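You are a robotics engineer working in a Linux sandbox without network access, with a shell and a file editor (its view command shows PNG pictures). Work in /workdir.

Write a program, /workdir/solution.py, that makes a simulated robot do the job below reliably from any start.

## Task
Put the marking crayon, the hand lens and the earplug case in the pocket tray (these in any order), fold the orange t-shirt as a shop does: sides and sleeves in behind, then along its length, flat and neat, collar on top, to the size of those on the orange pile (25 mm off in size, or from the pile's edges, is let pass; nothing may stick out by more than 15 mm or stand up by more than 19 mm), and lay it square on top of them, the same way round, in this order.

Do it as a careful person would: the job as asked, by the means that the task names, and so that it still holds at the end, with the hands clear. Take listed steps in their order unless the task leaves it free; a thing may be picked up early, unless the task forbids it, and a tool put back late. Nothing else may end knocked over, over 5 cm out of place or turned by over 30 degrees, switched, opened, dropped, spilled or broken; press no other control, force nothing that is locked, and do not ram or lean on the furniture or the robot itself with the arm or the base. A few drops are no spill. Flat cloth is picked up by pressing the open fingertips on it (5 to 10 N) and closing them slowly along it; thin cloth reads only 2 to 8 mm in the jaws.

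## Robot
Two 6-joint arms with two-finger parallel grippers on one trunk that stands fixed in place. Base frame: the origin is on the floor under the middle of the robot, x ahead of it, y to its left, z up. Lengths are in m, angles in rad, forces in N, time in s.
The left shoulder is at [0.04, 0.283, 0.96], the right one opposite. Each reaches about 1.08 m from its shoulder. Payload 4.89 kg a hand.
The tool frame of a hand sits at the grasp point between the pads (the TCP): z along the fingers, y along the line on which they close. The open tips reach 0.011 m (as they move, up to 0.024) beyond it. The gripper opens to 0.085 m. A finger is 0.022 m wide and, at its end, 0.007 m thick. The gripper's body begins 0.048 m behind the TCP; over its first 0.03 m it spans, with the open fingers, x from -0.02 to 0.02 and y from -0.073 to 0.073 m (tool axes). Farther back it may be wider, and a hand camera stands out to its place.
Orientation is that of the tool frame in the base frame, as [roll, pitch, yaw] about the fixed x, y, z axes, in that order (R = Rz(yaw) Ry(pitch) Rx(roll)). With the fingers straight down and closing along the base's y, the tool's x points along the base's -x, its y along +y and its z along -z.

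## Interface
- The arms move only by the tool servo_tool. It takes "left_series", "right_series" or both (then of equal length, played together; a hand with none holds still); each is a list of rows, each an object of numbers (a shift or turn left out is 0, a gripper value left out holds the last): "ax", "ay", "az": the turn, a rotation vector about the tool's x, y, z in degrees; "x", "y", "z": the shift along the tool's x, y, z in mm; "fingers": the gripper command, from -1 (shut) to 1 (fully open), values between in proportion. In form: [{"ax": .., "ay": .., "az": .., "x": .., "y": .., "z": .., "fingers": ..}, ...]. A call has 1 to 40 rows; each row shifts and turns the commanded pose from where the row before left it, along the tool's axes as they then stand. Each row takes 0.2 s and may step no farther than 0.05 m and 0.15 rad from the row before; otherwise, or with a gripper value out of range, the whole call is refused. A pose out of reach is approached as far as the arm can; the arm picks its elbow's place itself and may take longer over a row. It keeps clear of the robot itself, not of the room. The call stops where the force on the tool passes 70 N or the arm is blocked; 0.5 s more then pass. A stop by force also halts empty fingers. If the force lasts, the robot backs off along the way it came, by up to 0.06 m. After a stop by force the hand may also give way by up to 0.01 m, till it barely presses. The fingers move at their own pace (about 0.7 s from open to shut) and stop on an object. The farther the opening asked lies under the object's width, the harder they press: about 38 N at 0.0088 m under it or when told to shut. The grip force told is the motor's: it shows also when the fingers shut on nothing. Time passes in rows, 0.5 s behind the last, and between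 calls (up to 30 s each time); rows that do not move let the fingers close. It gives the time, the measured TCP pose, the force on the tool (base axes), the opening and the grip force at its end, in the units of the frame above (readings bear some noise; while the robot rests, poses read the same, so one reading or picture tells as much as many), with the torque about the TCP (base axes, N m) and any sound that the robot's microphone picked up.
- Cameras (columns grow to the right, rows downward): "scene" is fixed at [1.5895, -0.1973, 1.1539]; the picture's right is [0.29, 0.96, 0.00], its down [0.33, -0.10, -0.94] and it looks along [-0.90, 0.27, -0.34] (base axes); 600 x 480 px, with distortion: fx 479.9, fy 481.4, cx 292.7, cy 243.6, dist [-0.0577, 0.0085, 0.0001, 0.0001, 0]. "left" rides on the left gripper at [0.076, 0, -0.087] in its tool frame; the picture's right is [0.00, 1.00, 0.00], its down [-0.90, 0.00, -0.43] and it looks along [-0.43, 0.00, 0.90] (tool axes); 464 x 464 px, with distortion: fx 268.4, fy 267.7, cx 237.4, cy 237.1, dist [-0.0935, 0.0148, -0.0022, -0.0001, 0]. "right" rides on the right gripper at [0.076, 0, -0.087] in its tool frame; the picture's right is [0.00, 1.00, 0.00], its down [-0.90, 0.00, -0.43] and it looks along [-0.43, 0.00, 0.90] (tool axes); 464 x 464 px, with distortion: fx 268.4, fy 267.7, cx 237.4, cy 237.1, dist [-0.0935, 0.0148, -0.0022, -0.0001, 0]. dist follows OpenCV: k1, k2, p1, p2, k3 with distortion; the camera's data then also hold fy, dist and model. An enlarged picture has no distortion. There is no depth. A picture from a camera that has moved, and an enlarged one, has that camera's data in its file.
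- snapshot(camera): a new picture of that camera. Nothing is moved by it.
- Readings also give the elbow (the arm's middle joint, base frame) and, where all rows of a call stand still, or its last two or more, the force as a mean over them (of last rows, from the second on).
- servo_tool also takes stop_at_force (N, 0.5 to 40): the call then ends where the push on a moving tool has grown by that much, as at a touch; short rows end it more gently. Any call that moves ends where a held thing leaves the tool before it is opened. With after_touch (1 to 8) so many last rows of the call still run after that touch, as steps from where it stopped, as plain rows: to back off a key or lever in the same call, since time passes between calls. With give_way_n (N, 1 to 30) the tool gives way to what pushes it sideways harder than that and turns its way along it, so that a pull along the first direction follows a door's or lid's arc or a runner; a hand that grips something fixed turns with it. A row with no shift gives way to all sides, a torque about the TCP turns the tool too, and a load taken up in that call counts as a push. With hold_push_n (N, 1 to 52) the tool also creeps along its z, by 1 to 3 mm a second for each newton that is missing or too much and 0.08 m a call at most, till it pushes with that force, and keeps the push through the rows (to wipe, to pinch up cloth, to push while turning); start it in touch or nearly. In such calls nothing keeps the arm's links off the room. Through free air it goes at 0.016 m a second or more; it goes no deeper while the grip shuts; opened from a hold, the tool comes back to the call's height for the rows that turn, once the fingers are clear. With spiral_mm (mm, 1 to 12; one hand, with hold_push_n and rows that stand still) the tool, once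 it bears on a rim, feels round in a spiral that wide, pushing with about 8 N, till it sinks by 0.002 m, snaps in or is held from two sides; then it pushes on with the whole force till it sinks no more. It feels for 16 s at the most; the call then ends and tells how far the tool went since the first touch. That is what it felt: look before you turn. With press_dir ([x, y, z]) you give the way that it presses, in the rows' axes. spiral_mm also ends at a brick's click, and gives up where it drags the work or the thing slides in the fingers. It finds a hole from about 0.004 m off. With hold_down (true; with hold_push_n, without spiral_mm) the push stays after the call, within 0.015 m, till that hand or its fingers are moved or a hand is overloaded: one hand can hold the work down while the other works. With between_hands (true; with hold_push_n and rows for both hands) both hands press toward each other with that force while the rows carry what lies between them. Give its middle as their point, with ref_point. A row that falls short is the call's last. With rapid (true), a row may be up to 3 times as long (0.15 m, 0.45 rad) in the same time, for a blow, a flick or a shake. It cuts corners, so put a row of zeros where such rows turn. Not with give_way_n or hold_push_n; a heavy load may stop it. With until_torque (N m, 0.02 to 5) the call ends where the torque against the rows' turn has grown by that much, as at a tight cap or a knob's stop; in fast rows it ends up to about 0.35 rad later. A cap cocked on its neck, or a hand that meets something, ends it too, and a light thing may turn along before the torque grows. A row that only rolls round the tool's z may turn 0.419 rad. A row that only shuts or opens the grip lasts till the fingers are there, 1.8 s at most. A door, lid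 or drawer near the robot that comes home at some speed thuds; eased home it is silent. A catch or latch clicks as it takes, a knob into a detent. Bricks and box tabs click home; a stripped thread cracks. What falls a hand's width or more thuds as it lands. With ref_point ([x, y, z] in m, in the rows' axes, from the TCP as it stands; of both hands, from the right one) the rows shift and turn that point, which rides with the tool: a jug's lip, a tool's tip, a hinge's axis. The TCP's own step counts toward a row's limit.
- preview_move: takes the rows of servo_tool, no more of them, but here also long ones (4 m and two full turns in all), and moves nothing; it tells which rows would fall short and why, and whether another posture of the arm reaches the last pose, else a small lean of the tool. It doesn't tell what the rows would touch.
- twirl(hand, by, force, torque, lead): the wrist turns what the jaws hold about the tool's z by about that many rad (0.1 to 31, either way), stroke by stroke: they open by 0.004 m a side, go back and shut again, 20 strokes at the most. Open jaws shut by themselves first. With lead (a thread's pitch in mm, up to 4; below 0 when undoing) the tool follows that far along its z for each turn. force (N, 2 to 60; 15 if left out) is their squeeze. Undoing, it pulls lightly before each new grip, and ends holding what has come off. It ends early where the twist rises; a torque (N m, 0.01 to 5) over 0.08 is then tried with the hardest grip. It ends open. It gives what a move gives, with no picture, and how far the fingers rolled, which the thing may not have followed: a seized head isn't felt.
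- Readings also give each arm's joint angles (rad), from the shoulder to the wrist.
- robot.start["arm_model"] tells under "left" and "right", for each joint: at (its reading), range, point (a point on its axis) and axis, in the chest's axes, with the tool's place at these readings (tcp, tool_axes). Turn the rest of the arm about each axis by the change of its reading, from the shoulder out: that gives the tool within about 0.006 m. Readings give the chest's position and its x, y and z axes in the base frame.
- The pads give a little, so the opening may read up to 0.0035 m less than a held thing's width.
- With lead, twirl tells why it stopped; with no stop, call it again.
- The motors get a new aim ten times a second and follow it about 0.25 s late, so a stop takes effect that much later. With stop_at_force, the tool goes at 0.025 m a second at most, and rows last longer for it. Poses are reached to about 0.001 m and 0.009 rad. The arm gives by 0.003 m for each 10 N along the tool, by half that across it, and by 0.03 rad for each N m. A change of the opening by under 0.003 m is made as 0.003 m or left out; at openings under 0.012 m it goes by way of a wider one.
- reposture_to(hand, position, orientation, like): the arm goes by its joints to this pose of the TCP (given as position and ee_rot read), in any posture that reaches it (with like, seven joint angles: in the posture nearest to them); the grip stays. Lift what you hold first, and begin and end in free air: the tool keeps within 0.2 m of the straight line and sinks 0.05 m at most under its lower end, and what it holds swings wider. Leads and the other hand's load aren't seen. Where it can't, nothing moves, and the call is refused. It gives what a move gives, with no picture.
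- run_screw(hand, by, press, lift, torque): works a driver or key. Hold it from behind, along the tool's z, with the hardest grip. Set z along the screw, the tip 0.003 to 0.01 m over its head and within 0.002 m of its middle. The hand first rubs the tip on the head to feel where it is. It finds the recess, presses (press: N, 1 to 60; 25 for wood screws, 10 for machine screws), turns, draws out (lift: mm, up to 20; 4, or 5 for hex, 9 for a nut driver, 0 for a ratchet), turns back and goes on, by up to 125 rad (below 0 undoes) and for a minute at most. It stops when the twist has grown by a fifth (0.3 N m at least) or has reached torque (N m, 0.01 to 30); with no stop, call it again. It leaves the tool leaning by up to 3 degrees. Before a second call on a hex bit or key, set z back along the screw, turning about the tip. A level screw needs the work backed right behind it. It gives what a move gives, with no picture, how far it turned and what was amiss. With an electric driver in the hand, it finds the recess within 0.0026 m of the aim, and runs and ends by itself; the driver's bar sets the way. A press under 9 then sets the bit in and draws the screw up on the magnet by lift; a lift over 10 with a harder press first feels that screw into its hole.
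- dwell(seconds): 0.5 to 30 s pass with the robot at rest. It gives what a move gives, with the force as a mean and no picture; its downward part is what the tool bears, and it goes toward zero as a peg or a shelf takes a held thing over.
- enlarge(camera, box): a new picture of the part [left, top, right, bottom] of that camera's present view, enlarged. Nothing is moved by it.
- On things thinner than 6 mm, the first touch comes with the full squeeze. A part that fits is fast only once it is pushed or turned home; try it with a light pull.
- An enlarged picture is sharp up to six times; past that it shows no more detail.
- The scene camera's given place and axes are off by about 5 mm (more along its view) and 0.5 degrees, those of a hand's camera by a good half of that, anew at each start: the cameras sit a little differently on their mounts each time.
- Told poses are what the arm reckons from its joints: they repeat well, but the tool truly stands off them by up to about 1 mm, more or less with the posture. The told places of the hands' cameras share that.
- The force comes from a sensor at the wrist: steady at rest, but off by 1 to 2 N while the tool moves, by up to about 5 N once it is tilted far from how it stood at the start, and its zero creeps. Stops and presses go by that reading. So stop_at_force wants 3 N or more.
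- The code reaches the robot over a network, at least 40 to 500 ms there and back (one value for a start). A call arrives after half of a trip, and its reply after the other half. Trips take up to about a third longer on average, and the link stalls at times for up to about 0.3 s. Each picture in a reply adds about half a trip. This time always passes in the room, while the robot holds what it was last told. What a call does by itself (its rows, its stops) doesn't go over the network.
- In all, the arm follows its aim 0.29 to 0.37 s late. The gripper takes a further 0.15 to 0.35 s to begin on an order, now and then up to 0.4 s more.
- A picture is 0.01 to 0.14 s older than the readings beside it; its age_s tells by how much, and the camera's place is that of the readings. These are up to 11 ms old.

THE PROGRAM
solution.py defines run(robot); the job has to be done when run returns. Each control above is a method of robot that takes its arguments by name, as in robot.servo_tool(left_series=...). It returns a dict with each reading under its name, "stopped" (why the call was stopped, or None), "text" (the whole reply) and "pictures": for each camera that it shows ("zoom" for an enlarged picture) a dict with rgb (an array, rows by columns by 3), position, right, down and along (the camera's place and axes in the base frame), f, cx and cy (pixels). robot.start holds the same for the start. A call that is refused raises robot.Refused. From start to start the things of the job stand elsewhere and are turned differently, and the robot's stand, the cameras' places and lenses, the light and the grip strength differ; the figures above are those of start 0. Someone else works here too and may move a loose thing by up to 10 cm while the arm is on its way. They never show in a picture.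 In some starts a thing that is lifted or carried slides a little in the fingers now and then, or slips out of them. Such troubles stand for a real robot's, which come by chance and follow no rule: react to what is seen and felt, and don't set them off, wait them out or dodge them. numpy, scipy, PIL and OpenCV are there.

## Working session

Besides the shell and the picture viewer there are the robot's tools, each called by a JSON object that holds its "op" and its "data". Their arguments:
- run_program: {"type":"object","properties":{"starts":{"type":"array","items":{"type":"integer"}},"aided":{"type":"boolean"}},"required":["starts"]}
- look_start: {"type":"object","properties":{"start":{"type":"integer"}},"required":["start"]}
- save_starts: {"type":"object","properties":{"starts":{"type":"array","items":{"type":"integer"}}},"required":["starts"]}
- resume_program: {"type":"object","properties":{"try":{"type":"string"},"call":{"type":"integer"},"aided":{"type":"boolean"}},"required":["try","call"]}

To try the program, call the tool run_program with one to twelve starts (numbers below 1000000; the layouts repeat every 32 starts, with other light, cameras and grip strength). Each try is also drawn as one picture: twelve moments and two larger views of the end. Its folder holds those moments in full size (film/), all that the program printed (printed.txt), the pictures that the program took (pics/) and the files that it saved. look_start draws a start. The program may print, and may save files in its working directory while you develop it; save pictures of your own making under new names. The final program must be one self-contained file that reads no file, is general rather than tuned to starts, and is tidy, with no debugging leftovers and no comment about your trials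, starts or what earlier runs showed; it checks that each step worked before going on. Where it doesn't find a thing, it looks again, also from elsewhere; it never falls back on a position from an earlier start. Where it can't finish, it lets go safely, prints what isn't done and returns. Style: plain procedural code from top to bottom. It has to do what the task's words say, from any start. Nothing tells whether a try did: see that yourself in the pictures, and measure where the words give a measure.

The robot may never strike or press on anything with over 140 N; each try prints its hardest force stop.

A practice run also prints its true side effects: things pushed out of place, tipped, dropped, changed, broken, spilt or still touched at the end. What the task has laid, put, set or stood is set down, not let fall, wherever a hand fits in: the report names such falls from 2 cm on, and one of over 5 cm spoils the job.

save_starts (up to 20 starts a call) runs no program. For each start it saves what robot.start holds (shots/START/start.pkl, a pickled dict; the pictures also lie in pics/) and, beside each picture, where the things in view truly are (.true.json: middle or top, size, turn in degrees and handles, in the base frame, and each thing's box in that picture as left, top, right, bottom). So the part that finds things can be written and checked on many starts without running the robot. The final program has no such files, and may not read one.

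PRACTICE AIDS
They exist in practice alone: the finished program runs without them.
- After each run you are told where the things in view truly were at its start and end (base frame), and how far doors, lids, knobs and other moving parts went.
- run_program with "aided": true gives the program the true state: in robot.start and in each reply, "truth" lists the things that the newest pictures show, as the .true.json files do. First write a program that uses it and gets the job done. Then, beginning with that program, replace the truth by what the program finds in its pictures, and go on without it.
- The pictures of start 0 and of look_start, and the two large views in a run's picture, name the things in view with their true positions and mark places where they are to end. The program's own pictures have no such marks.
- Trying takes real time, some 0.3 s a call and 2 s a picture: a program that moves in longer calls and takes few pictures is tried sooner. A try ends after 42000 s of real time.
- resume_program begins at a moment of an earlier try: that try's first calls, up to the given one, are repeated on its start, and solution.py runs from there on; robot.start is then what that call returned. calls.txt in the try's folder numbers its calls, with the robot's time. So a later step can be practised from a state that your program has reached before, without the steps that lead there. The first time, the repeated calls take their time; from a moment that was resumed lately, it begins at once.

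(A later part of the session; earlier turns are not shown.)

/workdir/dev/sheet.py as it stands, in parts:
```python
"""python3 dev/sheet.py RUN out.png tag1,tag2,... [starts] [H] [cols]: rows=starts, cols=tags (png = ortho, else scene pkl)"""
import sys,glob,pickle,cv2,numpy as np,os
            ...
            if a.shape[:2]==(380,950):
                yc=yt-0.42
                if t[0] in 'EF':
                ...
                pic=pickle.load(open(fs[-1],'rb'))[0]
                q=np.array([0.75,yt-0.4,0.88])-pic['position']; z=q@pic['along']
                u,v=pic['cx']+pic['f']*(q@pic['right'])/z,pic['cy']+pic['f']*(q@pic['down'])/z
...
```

{"op": "run_program", "data": {"starts": [384,419,454,481,520,549,593,622,668,694,723,765], "aided": true}}

```text
start 384: the program ran to its end; ended at 352 s after 161 calls; force stops 0; side effects: wj tee is still touched; picture: runs/013_start384/film.png
truly, at the start (base frame, m): marking crayon middle [0.669, -0.332, 0.748], turned -85.0 degrees; pocket tray top [0.783, 0.383, 0.744], turned -75.0 degrees; hand lens middle [0.999, -0.248, 0.749], turned -101.0 degrees; earplug case middle [0.82, -0.289, 0.75], turned -13.0 degrees; orange t-shirt middle [0.755, 0.018, 0.758], its own corners (two of the hem, then the upper outer ends) [[0.799, 0.279, 0.742], [0.816, 0.213, 0.742], [0.855, 0.137, 0.773], [0.681, 0.019, 0.768]], the middle of its top edge [0.793, -0.131, 0.755], 28% lying open; pocket tray middle [0.783, 0.383, 0.755], turned -75.0 degrees; folded orange t-shirt middle [0.849, -0.543, 0.769], turned -82.0 degrees; folded orange t-shirt middle [0.852, -0.531, 0.749], turned -85.0 degrees
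truly, at the end (base frame, m): marking crayon middle [0.703, 0.455, 0.752], turned -162.0 degrees; pocket tray top [0.759, 0.474, 0.744], turned -75.0 degrees; hand lens middle [0.821, 0.481, 0.753], turned -169.0 degrees; earplug case middle [0.76, 0.47, 0.754], turned -75.0 degrees; orange t-shirt middle [0.739, 0.195, 0.817], its own corners (two of the hem, then the upper outer ends) [[0.672, 0.4, 1.052], [0.783, 0.367, 1.055], [0.683, 0.057, 0.748], [0.71, 0.05, 0.782]], the middle of its top edge [0.705, 0.098, 0.745], 31% lying open; pocket tray middle [0.759, 0.474, 0.755], turned -75.0 degrees

start 419: the program ran to its end; ended at 318 s after 186 calls; force stops 0; side effects: wj tee is still touched; picture: runs/013_start419/film.png
truly, at the start (base frame, m): marking crayon middle [0.669, -0.456, 0.748], turned -101.0 degrees; pocket tray top [0.715, 0.202, 0.744], turned -95.0 degrees; hand lens middle [0.917, -0.369, 0.749], turned 50.0 degrees; earplug case middle [0.784, -0.479, 0.75], turned -30.0 degrees; orange t-shirt middle [0.775, -0.167, 0.758], its own corners (two of the hem, then the upper outer ends) [[0.85, 0.086, 0.742], [0.859, 0.019, 0.742], [0.888, -0.061, 0.773], [0.702, -0.158, 0.768]], the middle of its top edge [0.795, -0.32, 0.755], 28% lying open; pocket tray middle [0.715, 0.202, 0.755], turned -95.0 degrees
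truly, at the end (base frame, m): marking crayon middle [0.663, 0.343, 0.752], turned -6.0 degrees; pocket tray top [0.727, 0.348, 0.744], turned -97.0 degrees; hand lens middle [0.78, 0.328, 0.753], turned 168.0 degrees; earplug case middle [0.722, 0.338, 0.754], turned 83.0 degrees; orange t-shirt middle [0.733, 0.209, 0.832], its own corners (two of the hem, then the upper outer ends) [[0.672, 0.357, 1.102], [0.815, 0.383, 1.092], [0.674, 0.091, 0.75], [0.647, 0.066, 0.791]], the middle of its top edge [0.707, 0.139, 0.746], 27% lying open; pocket tray middle [0.727, 0.348, 0.755], turned -97.0 degrees; leaflet middle [0.9, 0.651, 0.873], turned -180.0 degrees

start 454: the program ran to its end; ended at 312 s after 167 calls; force stops 0; side effects: wj tee is still touched; picture: runs/013_start454/film.png
truly, at the start (base frame, m): marking crayon middle [0.717, -0.329, 0.748], turned -66.0 degrees; pocket tray top [0.825, 0.387, 0.744], turned -93.0 degrees; hand lens middle [0.95, -0.302, 0.749], turned -18.0 degrees; earplug case middle [0.82, -0.342, 0.75], turned 119.0 degrees; orange t-shirt middle [0.878, 0.02, 0.758], its own corners (two of the hem, then the upper outer ends) [[0.917, 0.281, 0.742], [0.936, 0.216, 0.742], [0.976, 0.14, 0.773], [0.804, 0.019, 0.768]], the middle of its top edge [0.919, -0.129, 0.755], 28% lying open
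truly, at the end (base frame, m): marking crayon middle [0.759, 0.391, 0.752], turned -3.0 degrees; pocket tray top [0.825, 0.387, 0.744], turned -93.0 degrees; hand lens middle [0.883, 0.382, 0.753], turned -3.0 degrees; earplug case middle [0.822, 0.387, 0.754], turned -93.0 degrees; orange t-shirt middle [0.817, 0.246, 0.836], its own corners (two of the hem, then the upper outer ends) [[0.696, 0.399, 1.101], [0.835, 0.392, 1.101], [0.776, 0.081, 0.755], [0.766, 0.157, 0.766]], the middle of its top edge [0.819, 0.085, 0.746], 31% lying open; pocket tray middle [0.825, 0.387, 0.755], turned -93.0 degrees

start 481: the program ran to its end; ended at 405 s after 249 calls; force stops 0; side effects: wj tee is still touched; picture: runs/013_start481/film.png
truly, at the start (base frame, m): marking crayon middle [0.757, -0.277, 0.748], turned -32.0 degrees; pocket tray top [0.79, 0.437, 0.744], turned -81.0 degrees; hand lens middle [1.082, -0.188, 0.749], turned 72.0 degrees; earplug case middle [0.914, -0.211, 0.75], turned -118.0 degrees; orange t-shirt middle [0.785, 0.069, 0.758], its own corners (two of the hem, then the upper outer ends) [[0.843, 0.326, 0.742], [0.857, 0.26, 0.742], [0.891, 0.182, 0.773], [0.712, 0.074, 0.768]], the middle of its top edge [0.815, -0.082, 0.755], 28% lying open; pocket tray middle [0.79, 0.437, 0.755], turned -81.0 degrees
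truly, at the end (base frame, m): marking crayon middle [0.724, 0.461, 0.752], turned -170.0 degrees; pocket tray top [0.786, 0.476, 0.744], turned -80.0 degrees; hand lens middle [0.63, -0.273, 0.749], turned 45.0 degrees; earplug case middle [0.785, 0.47, 0.754], turned 100.0 degrees; orange t-shirt middle [0.742, 0.233, 0.83], its own corners (two of the hem, then the upper outer ends) [[0.691, 0.403, 1.087], [0.804, 0.408, 1.089], [0.68, 0.101, 0.754], [0.675, 0.065, 0.783]], the middle of its top edge [0.72, 0.156, 0.745], 27% lying open; pocket tray middle [0.786, 0.476, 0.755], turned -80.0 degrees

start 520: the program ran to its end; ended at 331 s after 198 calls; force stops 0; side effects: wj pocket tray is still touched; wj tee is still touched; picture: runs/013_start520/film.png
truly, at the start (base frame, m): marking crayon middle [0.701, -0.443, 0.748], turned -89.0 degrees; pocket tray top [0.852, 0.2, 0.744], turned -88.0 degrees; hand lens middle [0.954, -0.47, 0.749], turned -138.0 degrees; earplug case middle [0.866, -0.497, 0.75], turned -71.0 degrees; orange t-shirt middle [0.792, -0.133, 0.758], its own corners (two of the hem, then the upper outer ends) [[0.831, 0.125, 0.742], [0.85, 0.063, 0.742], [0.89, -0.013, 0.773], [0.718, -0.134, 0.768]], the middle of its top edge [0.833, -0.282, 0.755], 28% lying open
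truly, at the end (base frame, m): marking crayon middle [0.789, 0.44, 1.096], turned -177.0 degrees; hand lens middle [0.907, 0.438, 1.096], turned 178.0 degrees; earplug case middle [0.848, 0.444, 1.098], turned -91.0 degrees; orange t-shirt middle [0.752, 0.207, 0.827], its own corners (two of the hem, then the upper outer ends) [[0.669, 0.347, 1.087], [0.799, 0.363, 1.094], [0.716, 0.051, 0.751], [0.731, 0.129, 0.766]], the middle of its top edge [0.76, 0.082, 0.746], 31% lying open; pocket tray middle [0.848, 0.452, 1.098], turned -89.0 degrees; leaflet middle [0.9, 0.651, 0.873], turned -180.0 degrees

start 549: the program ran to its end; ended at 276 s after 137 calls; force stops 0; side effects: wj pile was pushed out of place; wj tee is still touched; picture: runs/013_start549/film.png
truly, at the start (base frame, m): marking crayon middle [0.685, -0.029, 0.748], turned 169.0 degrees; pocket tray top [0.777, 0.714, 0.744], turned -83.0 degrees; hand lens middle [0.959, 0.025, 0.749], turned 127.0 degrees; earplug case middle [0.875, 0.041, 0.75], turned 15.0 degrees; orange t-shirt middle [0.772, 0.305, 0.758], its own corners (two of the hem, then the upper outer ends) [[0.825, 0.563, 0.742], [0.84, 0.497, 0.742], [0.876, 0.42, 0.773], [0.699, 0.308, 0.768]], the middle of its top edge [0.805, 0.154, 0.755], 28% lying open; folded orange t-shirt middle [0.819, -0.279, 0.769], turned -95.0 degrees; folded orange t-shirt middle [0.824, -0.281, 0.749], turned -97.0 degrees
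truly, at the end (base frame, m): marking crayon middle [0.714, 0.702, 0.752], turned 7.0 degrees; pocket tray top [0.777, 0.714, 0.744], turned -83.0 degrees; hand lens middle [0.839, 0.721, 0.753], turned -173.0 degrees; earplug case middle [0.776, 0.71, 0.754], turned -84.0 degrees; orange t-shirt middle [0.743, 0.183, 0.803], its own corners (two of the hem, then the upper outer ends) [[0.605, 0.405, 0.98], [0.768, 0.38, 0.993], [0.683, 0.019, 0.763], [0.65, 0.074, 0.786]], the middle of its top edge [0.741, 0.11, 0.746], 36% lying open; pocket tray middle [0.777, 0.714, 0.755], turned -83.0 degrees

start 593: the program ran to its end; ended at 487 s after 227 calls; force stops 0; side effects: wj tee is still touched; picture: runs/013_start593/film.png
truly, at the start (base frame, m): marking crayon middle [0.855, -0.376, 0.748], turned -85.0 degrees; pocket tray top [0.829, 0.265, 0.744], turned -77.0 degrees; hand lens middle [1.074, -0.371, 0.749], turned 104.0 degrees; earplug case middle [0.957, -0.363, 0.75], turned 8.0 degrees; orange t-shirt middle [0.849, -0.101, 0.758], its own corners (two of the hem, then the upper outer ends) [[0.872, 0.162, 0.742], [0.894, 0.098, 0.742], [0.939, 0.025, 0.773], [0.776, -0.107, 0.768]], the middle of its top edge [0.899, -0.247, 0.755], 28% lying open; pocket tray middle [0.829, 0.265, 0.755], turned -77.0 degrees
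truly, at the end (base frame, m): marking crayon middle [0.737, 0.387, 0.752], turned -167.0 degrees; pocket tray top [0.796, 0.407, 0.744], turned -80.0 degrees; hand lens middle [0.852, 0.407, 0.753], turned 4.0 degrees; earplug case middle [0.796, 0.401, 0.754], turned -79.0 degrees; orange t-shirt middle [0.805, 0.25, 0.835], its own corners (two of the hem, then the upper outer ends) [[0.696, 0.404, 1.105], [0.846, 0.378, 1.1], [0.754, 0.108, 0.752], [0.772, 0.116, 0.784]], the middle of its top edge [0.775, 0.186, 0.745], 27% lying open; pocket tray middle [0.796, 0.407, 0.755], turned -80.0 degrees; leaflet middle [0.95, 0.701, 0.873], turned 180.0 degrees

start 622: the program ran to its end; ended at 242 s after 131 calls; force stops 0; side effects: wj pile was pushed out of place; wj tee is still touched; picture: runs/013_start622/film.png
truly, at the start (base frame, m): marking crayon middle [0.662, -0.17, 0.748], turned -59.0 degrees; pocket tray top [0.841, 0.492, 0.744], turned -83.0 degrees; hand lens middle [0.88, -0.125, 0.749], turned 170.0 degrees; earplug case middle [0.803, -0.204, 0.75], turned -18.0 degrees; orange t-shirt middle [0.749, 0.106, 0.758], its own corners (two of the hem, then the upper outer ends) [[0.791, 0.367, 0.742], [0.809, 0.302, 0.742], [0.848, 0.226, 0.773], [0.675, 0.106, 0.768]], the middle of its top edge [0.789, -0.043, 0.755], 28% lying open; folded orange t-shirt middle [0.892, -0.451, 0.769], turned -94.0 degrees; pocket tray middle [0.841, 0.492, 0.755], turned -83.0 degrees; folded orange t-shirt middle [0.897, -0.452, 0.749], turned -96.0 degrees
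truly, at the end (base frame, m): marking crayon middle [0.779, 0.482, 0.752], turned -173.0 degrees; pocket tray top [0.841, 0.492, 0.744], turned -83.0 degrees; hand lens middle [0.897, 0.494, 0.753], turned -174.0 degrees; earplug case middle [0.84, 0.489, 0.754], turned -83.0 degrees; orange t-shirt middle [0.736, 0.181, 0.8], its own corners (two of the hem, then the upper outer ends) [[0.688, 0.365, 1.027], [0.811, 0.381, 1.015], [0.685, 0.038, 0.754], [0.657, 0.027, 0.79]], the middle of its top edge [0.742, 0.112, 0.746], 32% lying open; pocket tray middle [0.841, 0.492, 0.755], turned -83.0 degrees

start 668: the program ran to its end; ended at 485 s after 259 calls; force stops 0; side effects: none; picture: runs/013_start668/film.png
truly, at the start (base frame, m): marking crayon middle [0.7, -0.448, 0.748], turned 177.0 degrees; pocket tray top [0.884, 0.246, 0.744], turned -69.0 degrees; hand lens middle [0.965, -0.41, 0.749], turned -136.0 degrees; earplug case middle [0.848, -0.476, 0.75], turned 28.0 degrees; orange t-shirt middle [0.798, -0.137, 0.758], its own corners (two of the hem, then the upper outer ends) [[0.863, 0.119, 0.742], [0.875, 0.053, 0.742], [0.907, -0.026, 0.773], [0.725, -0.13, 0.768]], the middle of its top edge [0.824, -0.289, 0.755], 28% lying open; pocket tray middle [0.884, 0.246, 0.755], turned -69.0 degrees; folded orange t-shirt middle [0.869, -0.739, 0.769], turned -83.0 degrees; folded orange t-shirt middle [0.872, -0.728, 0.749], turned -85.0 degrees
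truly, at the end (base frame, m): marking crayon middle [0.832, 0.229, 0.752], turned 15.0 degrees; pocket tray top [0.89, 0.245, 0.744], turned -76.0 degrees; hand lens middle [0.942, 0.262, 0.753], turned -164.0 degrees; earplug case middle [0.888, 0.248, 0.754], turned 106.0 degrees; orange t-shirt middle [0.787, 0.086, 0.759], its own corners (two of the hem, then the upper outer ends) [[0.709, -0.055, 0.742], [0.825, -0.084, 0.742], [0.749, 0.054, 0.746], [0.742, 0.087, 0.76]], the middle of its top edge [0.797, 0.032, 0.746], 24% lying open

start 694: the program ran to its end; ended at 425 s after 243 calls; force stops 0; side effects: wj tee is still touched; picture: runs/013_start694/film.png
truly, at the start (base frame, m): marking crayon middle [0.682, -0.239, 0.748], turned 98.0 degrees; pocket tray top [0.714, 0.455, 0.744], turned -89.0 degrees; hand lens middle [0.978, -0.162, 0.749], turned 174.0 degrees; earplug case middle [0.856, -0.241, 0.75], turned 17.0 degrees; orange t-shirt middle [0.807, 0.067, 0.758], its own corners (two of the hem, then the upper outer ends) [[0.873, 0.323, 0.742], [0.885, 0.256, 0.742], [0.917, 0.177, 0.773], [0.734, 0.074, 0.768]], the middle of its top edge [0.833, -0.085, 0.755], 28% lying open; pocket tray middle [0.714, 0.455, 0.755], turned -89.0 degrees; folded orange t-shirt middle [0.834, -0.5, 0.769], turned -97.0 degrees; folded orange t-shirt middle [0.838, -0.5, 0.749], turned -100.0 degrees
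truly, at the end (base frame, m): marking crayon middle [0.655, 0.45, 0.752], turned 1.0 degrees; pocket tray top [0.714, 0.455, 0.744], turned -89.0 degrees; hand lens middle [0.637, -0.27, 0.749], turned 45.0 degrees; earplug case middle [0.718, 0.452, 0.754], turned -88.0 degrees; orange t-shirt middle [0.739, 0.211, 0.824], its own corners (two of the hem, then the upper outer ends) [[0.641, 0.377, 1.075], [0.806, 0.375, 1.069], [0.677, 0.083, 0.752], [0.673, 0.077, 0.791]], the middle of its top edge [0.744, 0.154, 0.746], 29% lying open; pocket tray middle [0.714, 0.455, 0.755], turned -89.0 degrees

start 723: the program ran to its end; ended at 342 s after 159 calls; force stops 0; side effects: wj tee is still touched; picture: runs/013_start723/film.png
truly, at the start (base frame, m): marking crayon middle [0.646, -0.298, 0.748], turned 5.0 degrees; pocket tray top [0.741, 0.306, 0.744], turned -80.0 degrees; hand lens middle [0.932, -0.432, 0.749], turned -17.0 degrees; earplug case middle [0.916, -0.33, 0.75], turned -4.0 degrees; orange t-shirt middle [0.772, -0.095, 0.758], its own corners (two of the hem, then the upper outer ends) [[0.825, 0.163, 0.742], [0.839, 0.098, 0.742], [0.876, 0.02, 0.773], [0.698, -0.092, 0.768]], the middle of its top edge [0.805, -0.246, 0.755], 28% lying open; pocket tray middle [0.741, 0.306, 0.755], turned -80.0 degrees; folded orange t-shirt middle [0.834, -0.659, 0.769], turned -96.0 degrees; folded orange t-shirt middle [0.839, -0.66, 0.749], turned -99.0 degrees
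truly, at the end (base frame, m): marking crayon middle [0.661, 0.386, 0.752], turned 11.0 degrees; pocket tray top [0.724, 0.407, 0.744], turned -81.0 degrees; hand lens middle [0.78, 0.403, 0.753], turned -174.0 degrees; earplug case middle [0.722, 0.399, 0.754], turned -79.0 degrees; orange t-shirt middle [0.746, 0.205, 0.82], its own corners (two of the hem, then the upper outer ends) [[0.682, 0.396, 1.069], [0.799, 0.387, 1.062], [0.691, 0.063, 0.763], [0.74, 0.03, 0.769]], the middle of its top edge [0.73, 0.144, 0.745], 29% lying open; pocket tray middle [0.724, 0.407, 0.755], turned -81.0 degrees; leaflet middle [0.9, 0.701, 0.873], turned -180.0 degrees

start 765: the program ran to its end; ended at 484 s after 229 calls; force stops 0; side effects: wj tee is still touched; picture: runs/013_start765/film.png
truly, at the start (base frame, m): marking crayon middle [0.665, -0.293, 0.748], turned 119.0 degrees; pocket tray top [0.884, 0.385, 0.744], turned -115.0 degrees; hand lens middle [0.848, -0.252, 0.749], turned 94.0 degrees; earplug case middle [0.839, -0.313, 0.75], turned -23.0 degrees; orange t-shirt middle [0.825, 0.017, 0.758], its own corners (two of the hem, then the upper outer ends) [[0.879, 0.275, 0.742], [0.894, 0.209, 0.742], [0.929, 0.132, 0.773], [0.751, 0.02, 0.768]], the middle of its top edge [0.858, -0.134, 0.755], 28% lying open; pocket tray middle [0.884, 0.385, 0.755], turned -115.0 degrees
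truly, at the end (base frame, m): marking crayon middle [0.857, 0.494, 0.752], turned 155.0 degrees; pocket tray top [0.923, 0.474, 0.744], turned -118.0 degrees; hand lens middle [0.966, 0.443, 0.753], turned 149.0 degrees; earplug case middle [0.913, 0.466, 0.754], turned 63.0 degrees; orange t-shirt middle [0.733, 0.191, 0.82], its own corners (two of the hem, then the upper outer ends) [[0.688, 0.355, 1.074], [0.835, 0.348, 1.077], [0.695, 0.047, 0.751], [0.669, 0.106, 0.773]], the middle of its top edge [0.752, 0.06, 0.746], 33% lying open; pocket tray middle [0.923, 0.474, 0.755], turned -118.0 degrees
```

```bash
cd /workdir; for d in runs/013_start*; do echo "== $d"; grep -E "ITEMS FAIL|room|hem |second|strip|STOP|SHORT|UNREACH|Trouble|Error" $d/log.txt | cut -c1-250; done; python3 - <<'E'
s=open('dev/sheet.py').read()
s=s.replace("yc=yt-0.42","yc=0.0").replace("q=np.array([0.75,yt-0.4,0.88])","q=np.array([0.72,0.0,0.88])")
open('dev/sheet.py','w').write(s)
E
python3 dev/sheet.py 013 tmp/o.png A,B,C all 200 6
```

```text
== runs/013_start384
[384|193.2] room 0.335 -0.005 (np.float64(-0.8156923398522897), np.float64(0.5718588994285436))
[1543|235.8] hem 101.31 0.106 -0.697
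[2834|276.5] second 0.337 1.048 0.686 [0.049 0.14 ]
[3978|309.8] strip {'centre': array([0.748, 0.059]), 'heading': np.float64(90.0), 'length': np.float64(0.5900000000000005), 'width': np.float64(0.28800000000000026), 'stray': np.float64(0.008000000000000007), 'points': 0}
[5647|351.2] SHORT left [0.867 0.396 1.114 0.    0.    0.   ] [ 0.865  0.374  1.067 -0.263 -0.116 -0.205] time: 351.2 left_position: [0.8653, 0.3743, 1.067] left_ee_rot: [-3.138, -0.002, 3.137] left_wrist_force: [-0.3, 0.0, -1.2] left_torque: [-0.02,
[5647|351.2] STOP the left hand fell short l [0.865 0.374 1.067] F[-0.3, 0.0, -1.2] g3.7/41 | r [0.62  0.374 1.069] F[-0.8, -1.2, 1.0] g3.1/42
    fold_length(strip)
    raise Trouble("the cloth slipped or the hands were stopped")
<run_path>.Trouble: the cloth slipped or the hands were stopped
== runs/013_start419
[462|202.8] room 0.231 -0.061 (np.float64(-0.9572205491483075), np.float64(0.42272132446230926))
[1563|239.1] hem 99.462 0.033 -0.674
[2979|277.1] second 0.0 1.024 0.646 [0.065 0.118]
[3850|301.1] strip {'centre': array([ 0.74198121, -0.0480313 ]), 'heading': np.float64(89.9800724226934), 'length': np.float64(0.5960152672325711), 'width': np.float64(0.28811962641003286), 'stray': np.float64(0.014161379201862445), 'points': 0}
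[4636|318.2] SHORT right [ 6.1400e-01  3.6400e-01  1.1170e+00 -2.0000e-02  2.4007e+01  1.9992e+01] [ 0.614  0.35   1.099  0.079 23.818 20.221] time: 318.2 left_position: [0.8631, 0.3662, 1.1137] left_ee_rot: [3.138, -0.004, 3.14] left_wrist_force: [-
[4636|318.2] STOP the right hand fell short l [0.863 0.366 1.114] F[-0.4, -0.3, -0.4] g2.8/31 | r [0.614 0.35  1.099] F[0.1, -0.5, 0.6] g3.7/31
    fold_length(strip)
    raise Trouble("the cloth slipped or the hands were stopped")
<run_path>.Trouble: the cloth slipped or the hands were stopped
== runs/013_start454
[379|179.9] room 0.279 0.007 (np.float64(-0.8123589919496381), np.float64(0.47667897179783314))
[1410|216.9] hem 90.0 0.176 -0.783
[3111|262.1] second 2.291 1.1 0.765 [0.022 0.133]
[4442|291.4] strip {'centre': array([ 0.80665645, -0.01100689]), 'heading': np.float64(90.29381420811998), 'length': np.float64(0.6510375661900905), 'width': np.float64(0.2814629798853928), 'stray': np.float64(0.014707532910147814), 'points': 0}
[5259|311.6] SHORT right [ 0.676  0.4    1.115  0.294 34.571 32.042] [ 0.676  0.392  1.105  0.338 32.969 30.574] time: 311.6 left_position: [0.9159, 0.3883, 1.1145] left_ee_rot: [3.128, 0.141, -3.135] left_wrist_force: [0.1, -0.1, -0.5] left_torque: 
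[5259|311.6] STOP the right hand fell short l [0.916 0.388 1.114] F[0.1, -0.1, -0.5] g4.7/34 | r [0.676 0.392 1.105] F[1.7, 0.5, -0.7] g3.9/34
    fold_length(strip)
    raise Trouble("the cloth slipped or the hands were stopped")
<run_path>.Trouble: the cloth slipped or the hands were stopped
== runs/013_start481
[583|272.4] ITEMS FAIL not all of the small things could be put in the tray
[613|286.1] room 0.351 -0.003 (np.float64(-0.7640414807947136), np.float64(0.6201102920895308))
[1522|319.2] hem 104.036 0.081 -0.697
[2900|355.4] second 0.603 1.023 0.644 [0.065 0.115]
[4062|384.0] strip {'centre': array([0.746, 0.075]), 'heading': np.float64(90.0), 'length': np.float64(0.5820000000000005), 'width': np.float64(0.27600000000000025), 'stray': np.float64(0.01200000000000001), 'points': 0}
[5008|404.5] SHORT left [0.859 0.402 1.114 0.    0.    0.   ] [ 0.859  0.394  1.093 -0.091 -0.287 -0.205] time: 404.5 left_position: [0.8592, 0.3942, 1.0922] left_ee_rot: [-3.138, -0.005, 3.14] left_wrist_force: [-0.6, 0.2, -1.0] left_torque: [-0.05,
[5008|404.5] STOP the left hand fell short l [0.859 0.394 1.092] F[-0.6, 0.2, -1.0] g6.4/18 | r [0.624 0.377 1.087] F[1.0, 0.3, -0.7] g4.4/22
    fold_length(strip)
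    raise Trouble("the cloth slipped or the hands were stopped")
<run_path>.Trouble: the cloth slipped or the hands were stopped
== runs/013_start520
[507|198.8] room 0.243 -0.126 (np.float64(-0.9067507910043953), np.float64(0.4219754952676985))
[1326|229.0] hem 99.293 0.055 -0.664
[2641|265.8] second 0.0 1.04 0.664 [0.063 0.132]
[4844|312.1] strip {'centre': array([ 0.74792921, -0.04261741]), 'heading': np.float64(90.91599775044445), 'length': np.float64(0.6295649231031075), 'width': np.float64(0.29231295512891275), 'stray': np.float64(0.006002098161071334), 'points': 0}
[5482|331.0] SHORT right [ 0.611  0.373  1.117  0.916 23.677 20.381] [ 0.611  0.354  1.091  0.81  23.612 20.41 ] time: 331.0 left_position: [0.861, 0.3818, 1.1123] left_ee_rot: [3.14, 0.0, -3.122] left_wrist_force: [0.0, 0.1, -3.7] left_torque: [-0.1
[5482|331.0] STOP the right hand fell short l [0.861 0.382 1.112] F[0.0, 0.1, -3.7] g5.5/23 | r [0.611 0.354 1.09 ] F[-0.2, 1.0, -2.1] g3.2/24
    fold_length(strip)
    raise Trouble("the cloth slipped or the hands were stopped")
<run_path>.Trouble: the cloth slipped or the hands were stopped
== runs/013_start549
[256|132.8] room 0.36 0.166 (np.float64(-0.5075999864166001), np.float64(0.8693247993142983))
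[1124|182.5] hem 90.0 0.302 -0.767
[2597|224.1] second 1.809 1.02 0.701 [0.006 0.114]
[3639|256.1] strip {'centre': array([0.74349681, 0.15804456]), 'heading': np.float64(90.04519066041831), 'length': np.float64(0.5881528298983496), 'width': np.float64(0.2990314560271343), 'stray': np.float64(0.015831207716286766), 'points': 0}
[4456|275.0] SHORT left [0.868 0.388 1.114 0.045 0.    0.   ] [ 0.869  0.386  1.019  0.092 -0.515 -0.207] time: 275.0 left_position: [0.8689, 0.3859, 1.0187] left_ee_rot: [-3.138, -0.009, -3.14] left_wrist_force: [-0.3, -0.3, -0.8] left_torque: [0.06
[4456|275.0] STOP the left hand fell short l [0.869 0.386 1.019] F[-0.3, -0.3, -0.8] g3.6/34 | r [0.609 0.4   1.006] F[0.7, -1.7, -0.4] g4.4/35
    fold_length(strip)
    raise Trouble("the cloth slipped or the hands were stopped")
<run_path>.Trouble: the cloth slipped or the hands were stopped
== runs/013_start593
[420|180.3] SHORT right [ 1.077 -0.367  0.781 -4.198 49.988 -3.82 ] [ 1.092 -0.369  0.778 -4.291 50.576 -3.645] time: 180.3 left_position: [0.5008, 0.6004, 1.0836] left_ee_rot: [3.136, 0.003, 3.14] left_wrist_force: [0.0, 0.5, 0.1] left_torque: [-0.0
[420|180.3] STOP the right hand fell short l [0.501 0.6   1.084] F[0.0, 0.5, 0.1] g85.1/0 | r [ 1.091 -0.368  0.78 ] F[0.4, 0.7, 14.3] g0.0/31
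[875|303.9] room 0.28 -0.095 (np.float64(-0.9107631757698167), np.float64(0.4768792242070293))
[3219|364.9] hem 92.291 0.174 -0.759
[5820|431.9] second -1.637 1.107 0.751 [0.043 0.145]
[6395|463.4] strip {'centre': array([0.79912644, 0.02227311]), 'heading': np.float64(90.17362144854289), 'length': np.float64(0.5960033241362204), 'width': np.float64(0.2861198973535094), 'stray': np.float64(0.009187844061333106), 'points': 0}
[6816|486.0] SHORT right [ 0.668  0.397  1.116  0.174 33.235 30.541] [ 0.667  0.388  1.103  0.299 31.566 28.084] time: 486.0 left_position: [0.9129, 0.3921, 1.1143] left_ee_rot: [3.127, 0.136, -3.138] left_wrist_force: [-0.6, 0.3, -0.1] left_torque: 
[6816|486.0] STOP the right hand fell short l [0.913 0.392 1.114] F[-0.6, 0.3, -0.1] g3.5/41 | r [0.668 0.388 1.103] F[0.7, 0.8, -0.4] g3.2/40
    fold_length(strip)
    raise Trouble("the cloth slipped or the hands were stopped")
<run_path>.Trouble: the cloth slipped or the hands were stopped
== runs/013_start622
[217|111.6] room 0.36 0.061 (np.float64(-0.7137733139739866), np.float64(0.6680875508567709))
[1089|160.1] hem 96.165 0.224 -0.699
[2487|199.8] second 0.347 1.019 0.634 [0.073 0.112]
[4303|227.7] strip {'centre': array([0.744, 0.078]), 'heading': np.float64(90.0), 'length': np.float64(0.5760000000000005), 'width': np.float64(0.29200000000000026), 'stray': np.float64(0.008000000000000007), 'points': 0}
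[4871|241.7] STOP stopped in row 12 (left hand): the arm was blocked (arm near the other arm); the commanded pose is now the measured one l [0.866 0.371 1.022] F[-0.3, -0.3, -0.8] g4.4/41 | r [0.615 0.354 1.024] F[0.0, 0.5, -0.1] g4.8/41
    fold_length(strip)
    raise Trouble("the cloth slipped or the hands were stopped")
<run_path>.Trouble: the cloth slipped or the hands were stopped
== runs/013_start668
[162|80.6] STOP stopped in row 7 (right hand): the held thing left the tool; the commanded pose is now the measured one l [0.5   0.601 1.08 ] F[-0.2, -0.2, -0.3] g85.2/0 | r [ 0.799 -0.291  0.851] F[-0.1, 0.0, 1.1] g29.2/0
[520|231.3] room 0.216 -0.084 (np.float64(-0.9588657903579423), np.float64(0.42621308075064956))
[1495|264.8] hem 92.694 0.139 -0.722
[2872|304.0] second 0.0 1.086 0.676 [0.097 0.13 ]
[3965|333.7] strip {'centre': array([ 0.79550124, -0.09603896]), 'heading': np.float64(90.02002068478443), 'length': np.float64(0.6239796951471394), 'width': np.float64(0.2930101154914425), 'stray': np.float64(0.010915088601260559), 'points': 0}
== runs/013_start694
[563|269.5] ITEMS FAIL not all of the small things could be put in the tray
[563|269.5] room 0.346 0.038 (np.float64(-0.7616556331954247), np.float64(0.5348578278367911))
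[1568|317.3] hem 97.595 0.175 -0.722
[4339|377.3] second 0.0 1.032 0.664 [0.055 0.118]
[5403|405.5] strip {'centre': array([0.75155591, 0.08429324]), 'heading': np.float64(89.55130949837009), 'length': np.float64(0.5585262540003673), 'width': np.float64(0.28088415363260955), 'stray': np.float64(0.008599723470418152), 'points': 0}
[5837|424.2] SHORT left [ 0.87   0.404  1.114 -0.449  0.     0.   ] [ 0.869  0.384  1.071 -0.378  0.002  0.32 ] time: 424.2 left_position: [0.8693, 0.384, 1.0704] left_ee_rot: [3.136, 0.0, 3.135] left_wrist_force: [0.2, -0.3, -0.6] left_torque: [0.01
[5837|424.2] STOP the left hand fell short l [0.869 0.384 1.07 ] F[0.2, -0.3, -0.6] g4.8/33 | r [0.628 0.368 1.066] F[0.3, 1.7, -1.2] g6.1/28
    fold_length(strip)
    raise Trouble("the cloth slipped or the hands were stopped")
<run_path>.Trouble: the cloth slipped or the hands were stopped
== runs/013_start723
[372|185.4] room 0.29 -0.072 (np.float64(-0.9119148187953994), np.float64(0.4775906248433613))
[1374|225.0] hem 94.708 0.167 -0.701
[4187|290.4] second 3.053 1.058 0.687 [0.058 0.157]
[5397|323.3] strip {'centre': array([ 0.74599656, -0.00411694]), 'heading': np.float64(89.82366578431649), 'length': np.float64(0.5879602840290428), 'width': np.float64(0.2796601371062861), 'stray': np.float64(0.006553940986985141), 'points': 0}
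[5717|341.4] SHORT left [ 0.862  0.399  1.114 -0.176  0.     0.   ] [ 0.861  0.378  1.086 -0.206 -0.114  0.034] time: 341.4 left_position: [0.8613, 0.3783, 1.0858] left_ee_rot: [3.141, -0.002, 3.138] left_wrist_force: [-0.6, -0.2, -0.7] left_torque: 
[5717|341.4] STOP the left hand fell short l [0.861 0.378 1.086] F[-0.6, -0.2, -0.7] g3.1/31 | r [0.622 0.365 1.083] F[-0.2, 0.6, -2.0] g2.9/31
    fold_length(strip)
    raise Trouble("the cloth slipped or the hands were stopped")
<run_path>.Trouble: the cloth slipped or the hands were stopped
== runs/013_start765
[848|308.4] room 0.327 -0.014 (np.float64(-0.8187718150376924), np.float64(0.5704606843063097))
[3098|365.7] hem 91.042 0.276 -0.67
[4914|410.4] second -0.79 1.024 0.639 [0.073 0.118]
[6331|464.3] strip {'centre': array([0.742, 0.036]), 'heading': np.float64(90.0), 'length': np.float64(0.6320000000000006), 'width': np.float64(0.28800000000000026), 'stray': np.float64(0.016000000000000014), 'points': 0}
[6630|482.8] SHORT left [0.861 0.403 1.114 0.    0.    0.   ] [ 0.86   0.384  1.075 -0.149 -0.115  0.034] time: 482.8 left_position: [0.8601, 0.3845, 1.0745] left_ee_rot: [3.141, -0.002, 3.139] left_wrist_force: [-2.3, 0.7, -2.2] left_torque: [-0.16,
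[6631|482.8] STOP the left hand fell short l [0.86  0.384 1.074] F[-2.3, 0.7, -2.2] g4.1/30 | r [0.614 0.367 1.069] F[-1.2, -0.8, -0.3] g4.1/31
    fold_length(strip)
    raise Trouble("the cloth slipped or the hands were stopped")
<run_path>.Trouble: the cloth slipped or the hands were stopped
```

View /workdir/tmp/o.png

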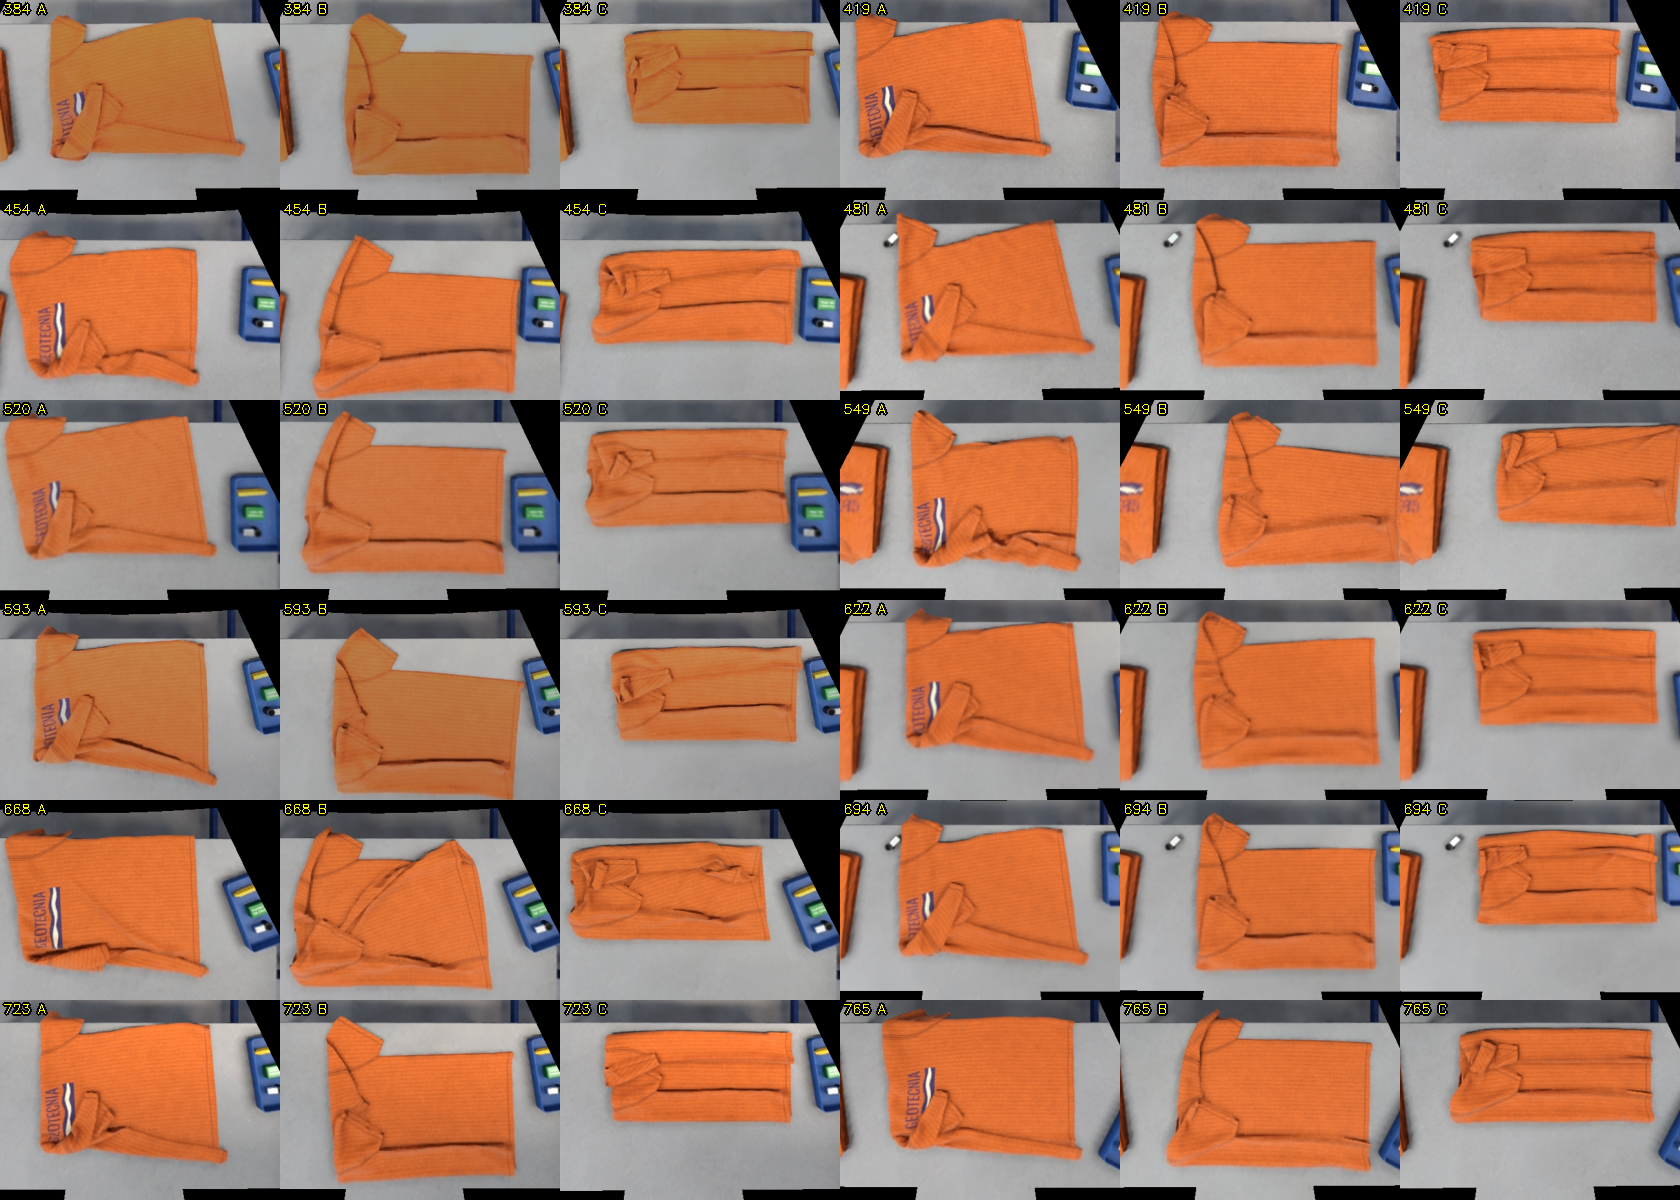

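```bash
cd /workdir
python3 dev/sheet.py 013 tmp/o.png H,Ahang,A,Bhang 384,454,549,668 330 4; for s in 384 454 549 668 694; do grep -E "^\[[0-9]+\|[0-9.]+\] ([0-9]+ \{|pinch|held|again|taut|Ahang|A )" runs/013_start$s/log.txt | awk '/\] A /{print; exit} {print}' | cut -c1-330; done
```

```text
[0|0.0] 0 {'d': 0.025, 'h': 0.018, 'adir': 90, 'far': 0.44, 'wipe': 0.02, 'egap': 0.055, 'einset': 0.024, 'ewipe': 0.025}
[398|197.2] pinch [[0.81, 0.266], [0.736, -0.223]] [[0.81, 0.27, 0.77, -87.01, 0.0, -0.0], [0.74, -0.22, 0.78, 92.99, -0.0, 0.0]]
[805|214.4] held l [0.81  0.266 0.788] F[-0.9, 0.7, -0.9] g3.1/41 | r [ 0.736 -0.224  0.801] F[-0.1, 0.2, 0.0] g4.0/40
[968|218.8] taut 0.54 0.6
[1006|220.1] taut 0.556 1.05
[1047|221.4] taut 0.572 2.15
[1062|221.4] Ahang l [0.452 0.286 1.224] F[-0.4, -2.1, -1.1] g3.1/40 | r [ 0.452 -0.286  1.223] F[0.0, 2.2, -0.1] g4.0/41 [[0.452, 0.304, 1.203], [0.452, 0.186, 0.793], [0.496, -0.261, 0.77], [0.4, -0.157, 1.032]] [0.496, -0.208, 1.132] 1.216
[1543|235.8] A l [0.5   0.601 1.081] F[-0.7, 0.7, -0.7] g85.3/0 | r [ 0.653 -0.006  1.221] F[-1.0, -0.4, -0.8] g84.9/0 [[0.955, 0.322, 0.747], [0.568, 0.215, 0.738], [0.574, -0.231, 0.723], [0.792, -0.116, 0.76]] [0.902, -0.176, 0.742] 0.786
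[0|0.0] 2 {'d': 0.065, 'h': 0.018, 'adir': 90, 'far': 0.44, 'wipe': 0.045, 'egap': 0.055, 'einset': 0.024, 'ewipe': 0.055}
[389|183.8] pinch [[0.93, 0.258], [0.846, -0.185]] [[0.93, 0.26, 0.77, -86.11, 0.0, -0.0], [0.85, -0.18, 0.78, 93.89, -0.0, 0.0]]
[763|199.1] held l [0.93  0.258 0.787] F[-0.4, 0.6, -0.4] g3.5/34 | r [ 0.846 -0.185  0.802] F[-0.1, 0.4, -0.7] g8.2/26
[929|203.4] taut 0.54 7.05
[939|203.4] Ahang l [0.5   0.211 1.222] F[0.5, -7.2, -0.2] g3.5/34 | r [ 0.502 -0.325  1.223] F[-0.1, 6.9, -1.1] g8.2/25 [[0.488, 0.242, 1.196], [0.44, 0.082, 0.819], [0.434, -0.329, 0.762], [0.465, -0.131, 1.207]] [0.514, -0.353, 1.053] 1.231
[1410|216.9] A l [0.5   0.601 1.079] F[0.0, 0.4, -0.1] g85.0/0 | r [ 0.702 -0.062  1.22 ] F[-0.3, -0.2, 0.4] g85.0/0 [[1.045, 0.192, 0.742], [0.663, 0.175, 0.752], [0.61, -0.345, 0.7], [0.908, -0.157, 0.76]] [0.887, -0.287, 0.742] 0.787
[0|0.0] 5 {'d': 0.065, 'h': 0.008, 'adir': 90, 'far': 0.42, 'wipe': 0.02, 'egap': 0.07, 'einset': 0.03, 'ewipe': 0.025}
[304|151.7] pinch [[0.831, 0.545], [0.73, 0.1]] [[0.83, 0.54, 0.77, -88.73, -0.0, 0.0], [0.73, 0.1, 0.77, 91.27, -0.0, 0.0]]
[488|163.9] held l [0.832 0.544 0.787] F[0.6, 0.0, -0.5] g4.4/34 | r [0.73  0.1   0.792] F[-0.1, 1.0, -0.5] g9.2/33
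[660|168.4] taut 0.54 8.25
[675|168.4] Ahang l [0.448 0.349 1.223] F[1.0, -8.2, -0.1] g4.4/35 | r [ 0.451 -0.187  1.224] F[0.6, 8.3, -1.3] g8.8/32 [[0.449, 0.38, 1.205], [0.462, 0.212, 0.827], [0.452, -0.187, 0.775], [0.405, 0.01, 1.213]] [0.479, -0.146, 1.105] 1.237
[1124|182.5] A l [0.649 0.074 1.22 ] F[0.5, -0.8, 0.8] g85.3/0 | r [ 0.499 -0.601  1.078] F[-0.5, -0.1, -0.1] g85.3/0 [[1.005, 0.309, 0.744], [0.631, 0.289, 0.745], [0.559, -0.208, 0.744], [0.871, 0.0, 0.759]] [0.901, -0.089, 0.742] 0.801
[0|0.0] 8 {'d': 0.065, 'h': 0.018, 'adir': 84, 'far': 0.44, 'wipe': 0.02, 'egap': 0.055, 'einset': 0.024, 'ewipe': 0.025}
[529|233.6] pinch [[0.869, 0.103], [0.74, -0.328]] [[0.87, 0.1, 0.77, -92.21, -0.0, -0.0], [0.74, -0.33, 0.78, 87.79, -0.0, -0.0]]
[801|246.3] held l [0.869 0.103 0.787] F[0.0, 0.0, -0.3] g4.0/20 | r [ 0.74  -0.328  0.802] F[0.4, 0.6, -0.1] g8.8/20
[1013|251.8] taut 0.54 5.3
[1023|251.8] Ahang l [0.501 0.149 1.225] F[0.0, -4.6, -0.4] g4.0/20 | r [ 0.499 -0.386  1.222] F[0.6, 6.0, -0.2] g8.0/19 [[0.488, 0.173, 1.205], [0.451, 0.059, 0.799], [0.446, -0.406, 0.73], [0.487, -0.192, 1.222]] [0.51, -0.395, 1.046] 1.222
[1495|264.8] A l [0.499 0.6   1.078] F[-0.5, -0.1, 0.0] g85.2/0 | r [ 0.698 -0.127  1.221] F[0.3, 1.0, 0.6] g84.8/0 [[1.034, 0.211, 0.745], [0.62, 0.164, 0.748], [0.602, -0.363, 0.655], [1.001, -0.114, 0.77]] [0.852, -0.299, 0.742] 0.779
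[0|0.0] 9 {'d': 0.025, 'h': 0.008, 'adir': 84, 'far': 0.42, 'wipe': 0.02, 'egap': 0.07, 'einset': 0.03, 'ewipe': 0.025}
[611|285.6] pinch [[0.884, 0.302], [0.768, -0.174]] [[0.88, 0.3, 0.77, -92.01, 0.0, 0.0], [0.77, -0.17, 0.77, 87.99, 0.0, 0.0]]
[862|297.0] held l [0.884 0.302 0.788] F[0.3, -0.2, -0.9] g3.6/33 | r [ 0.768 -0.174  0.79 ] F[-0.1, 0.9, -0.4] g6.7/34
[1066|302.2] taut 0.54 1.35
[1098|303.2] taut 0.556 2.3
[1105|303.2] Ahang l [0.458 0.288 1.223] F[0.7, -2.4, -0.2] g3.6/34 | r [ 0.458 -0.267  1.223] F[0.0, 2.2, -0.9] g6.7/34 [[0.46, 0.319, 1.192], [0.465, 0.177, 0.8], [0.479, -0.263, 0.777], [0.417, -0.11, 1.047]] [0.511, -0.204, 1.139] 1.227
[1568|317.3] A l [0.5   0.598 1.08 ] F[0.5, -0.6, 0.0] g85.3/0 | r [0.656 0.004 1.219] F[0.5, 0.6, -0.7] g85.3/0 [[0.987, 0.343, 0.742], [0.597, 0.257, 0.751], [0.577, -0.224, 0.709], [0.796, -0.051, 0.756]] [0.898, -0.154, 0.742] 0.786
```

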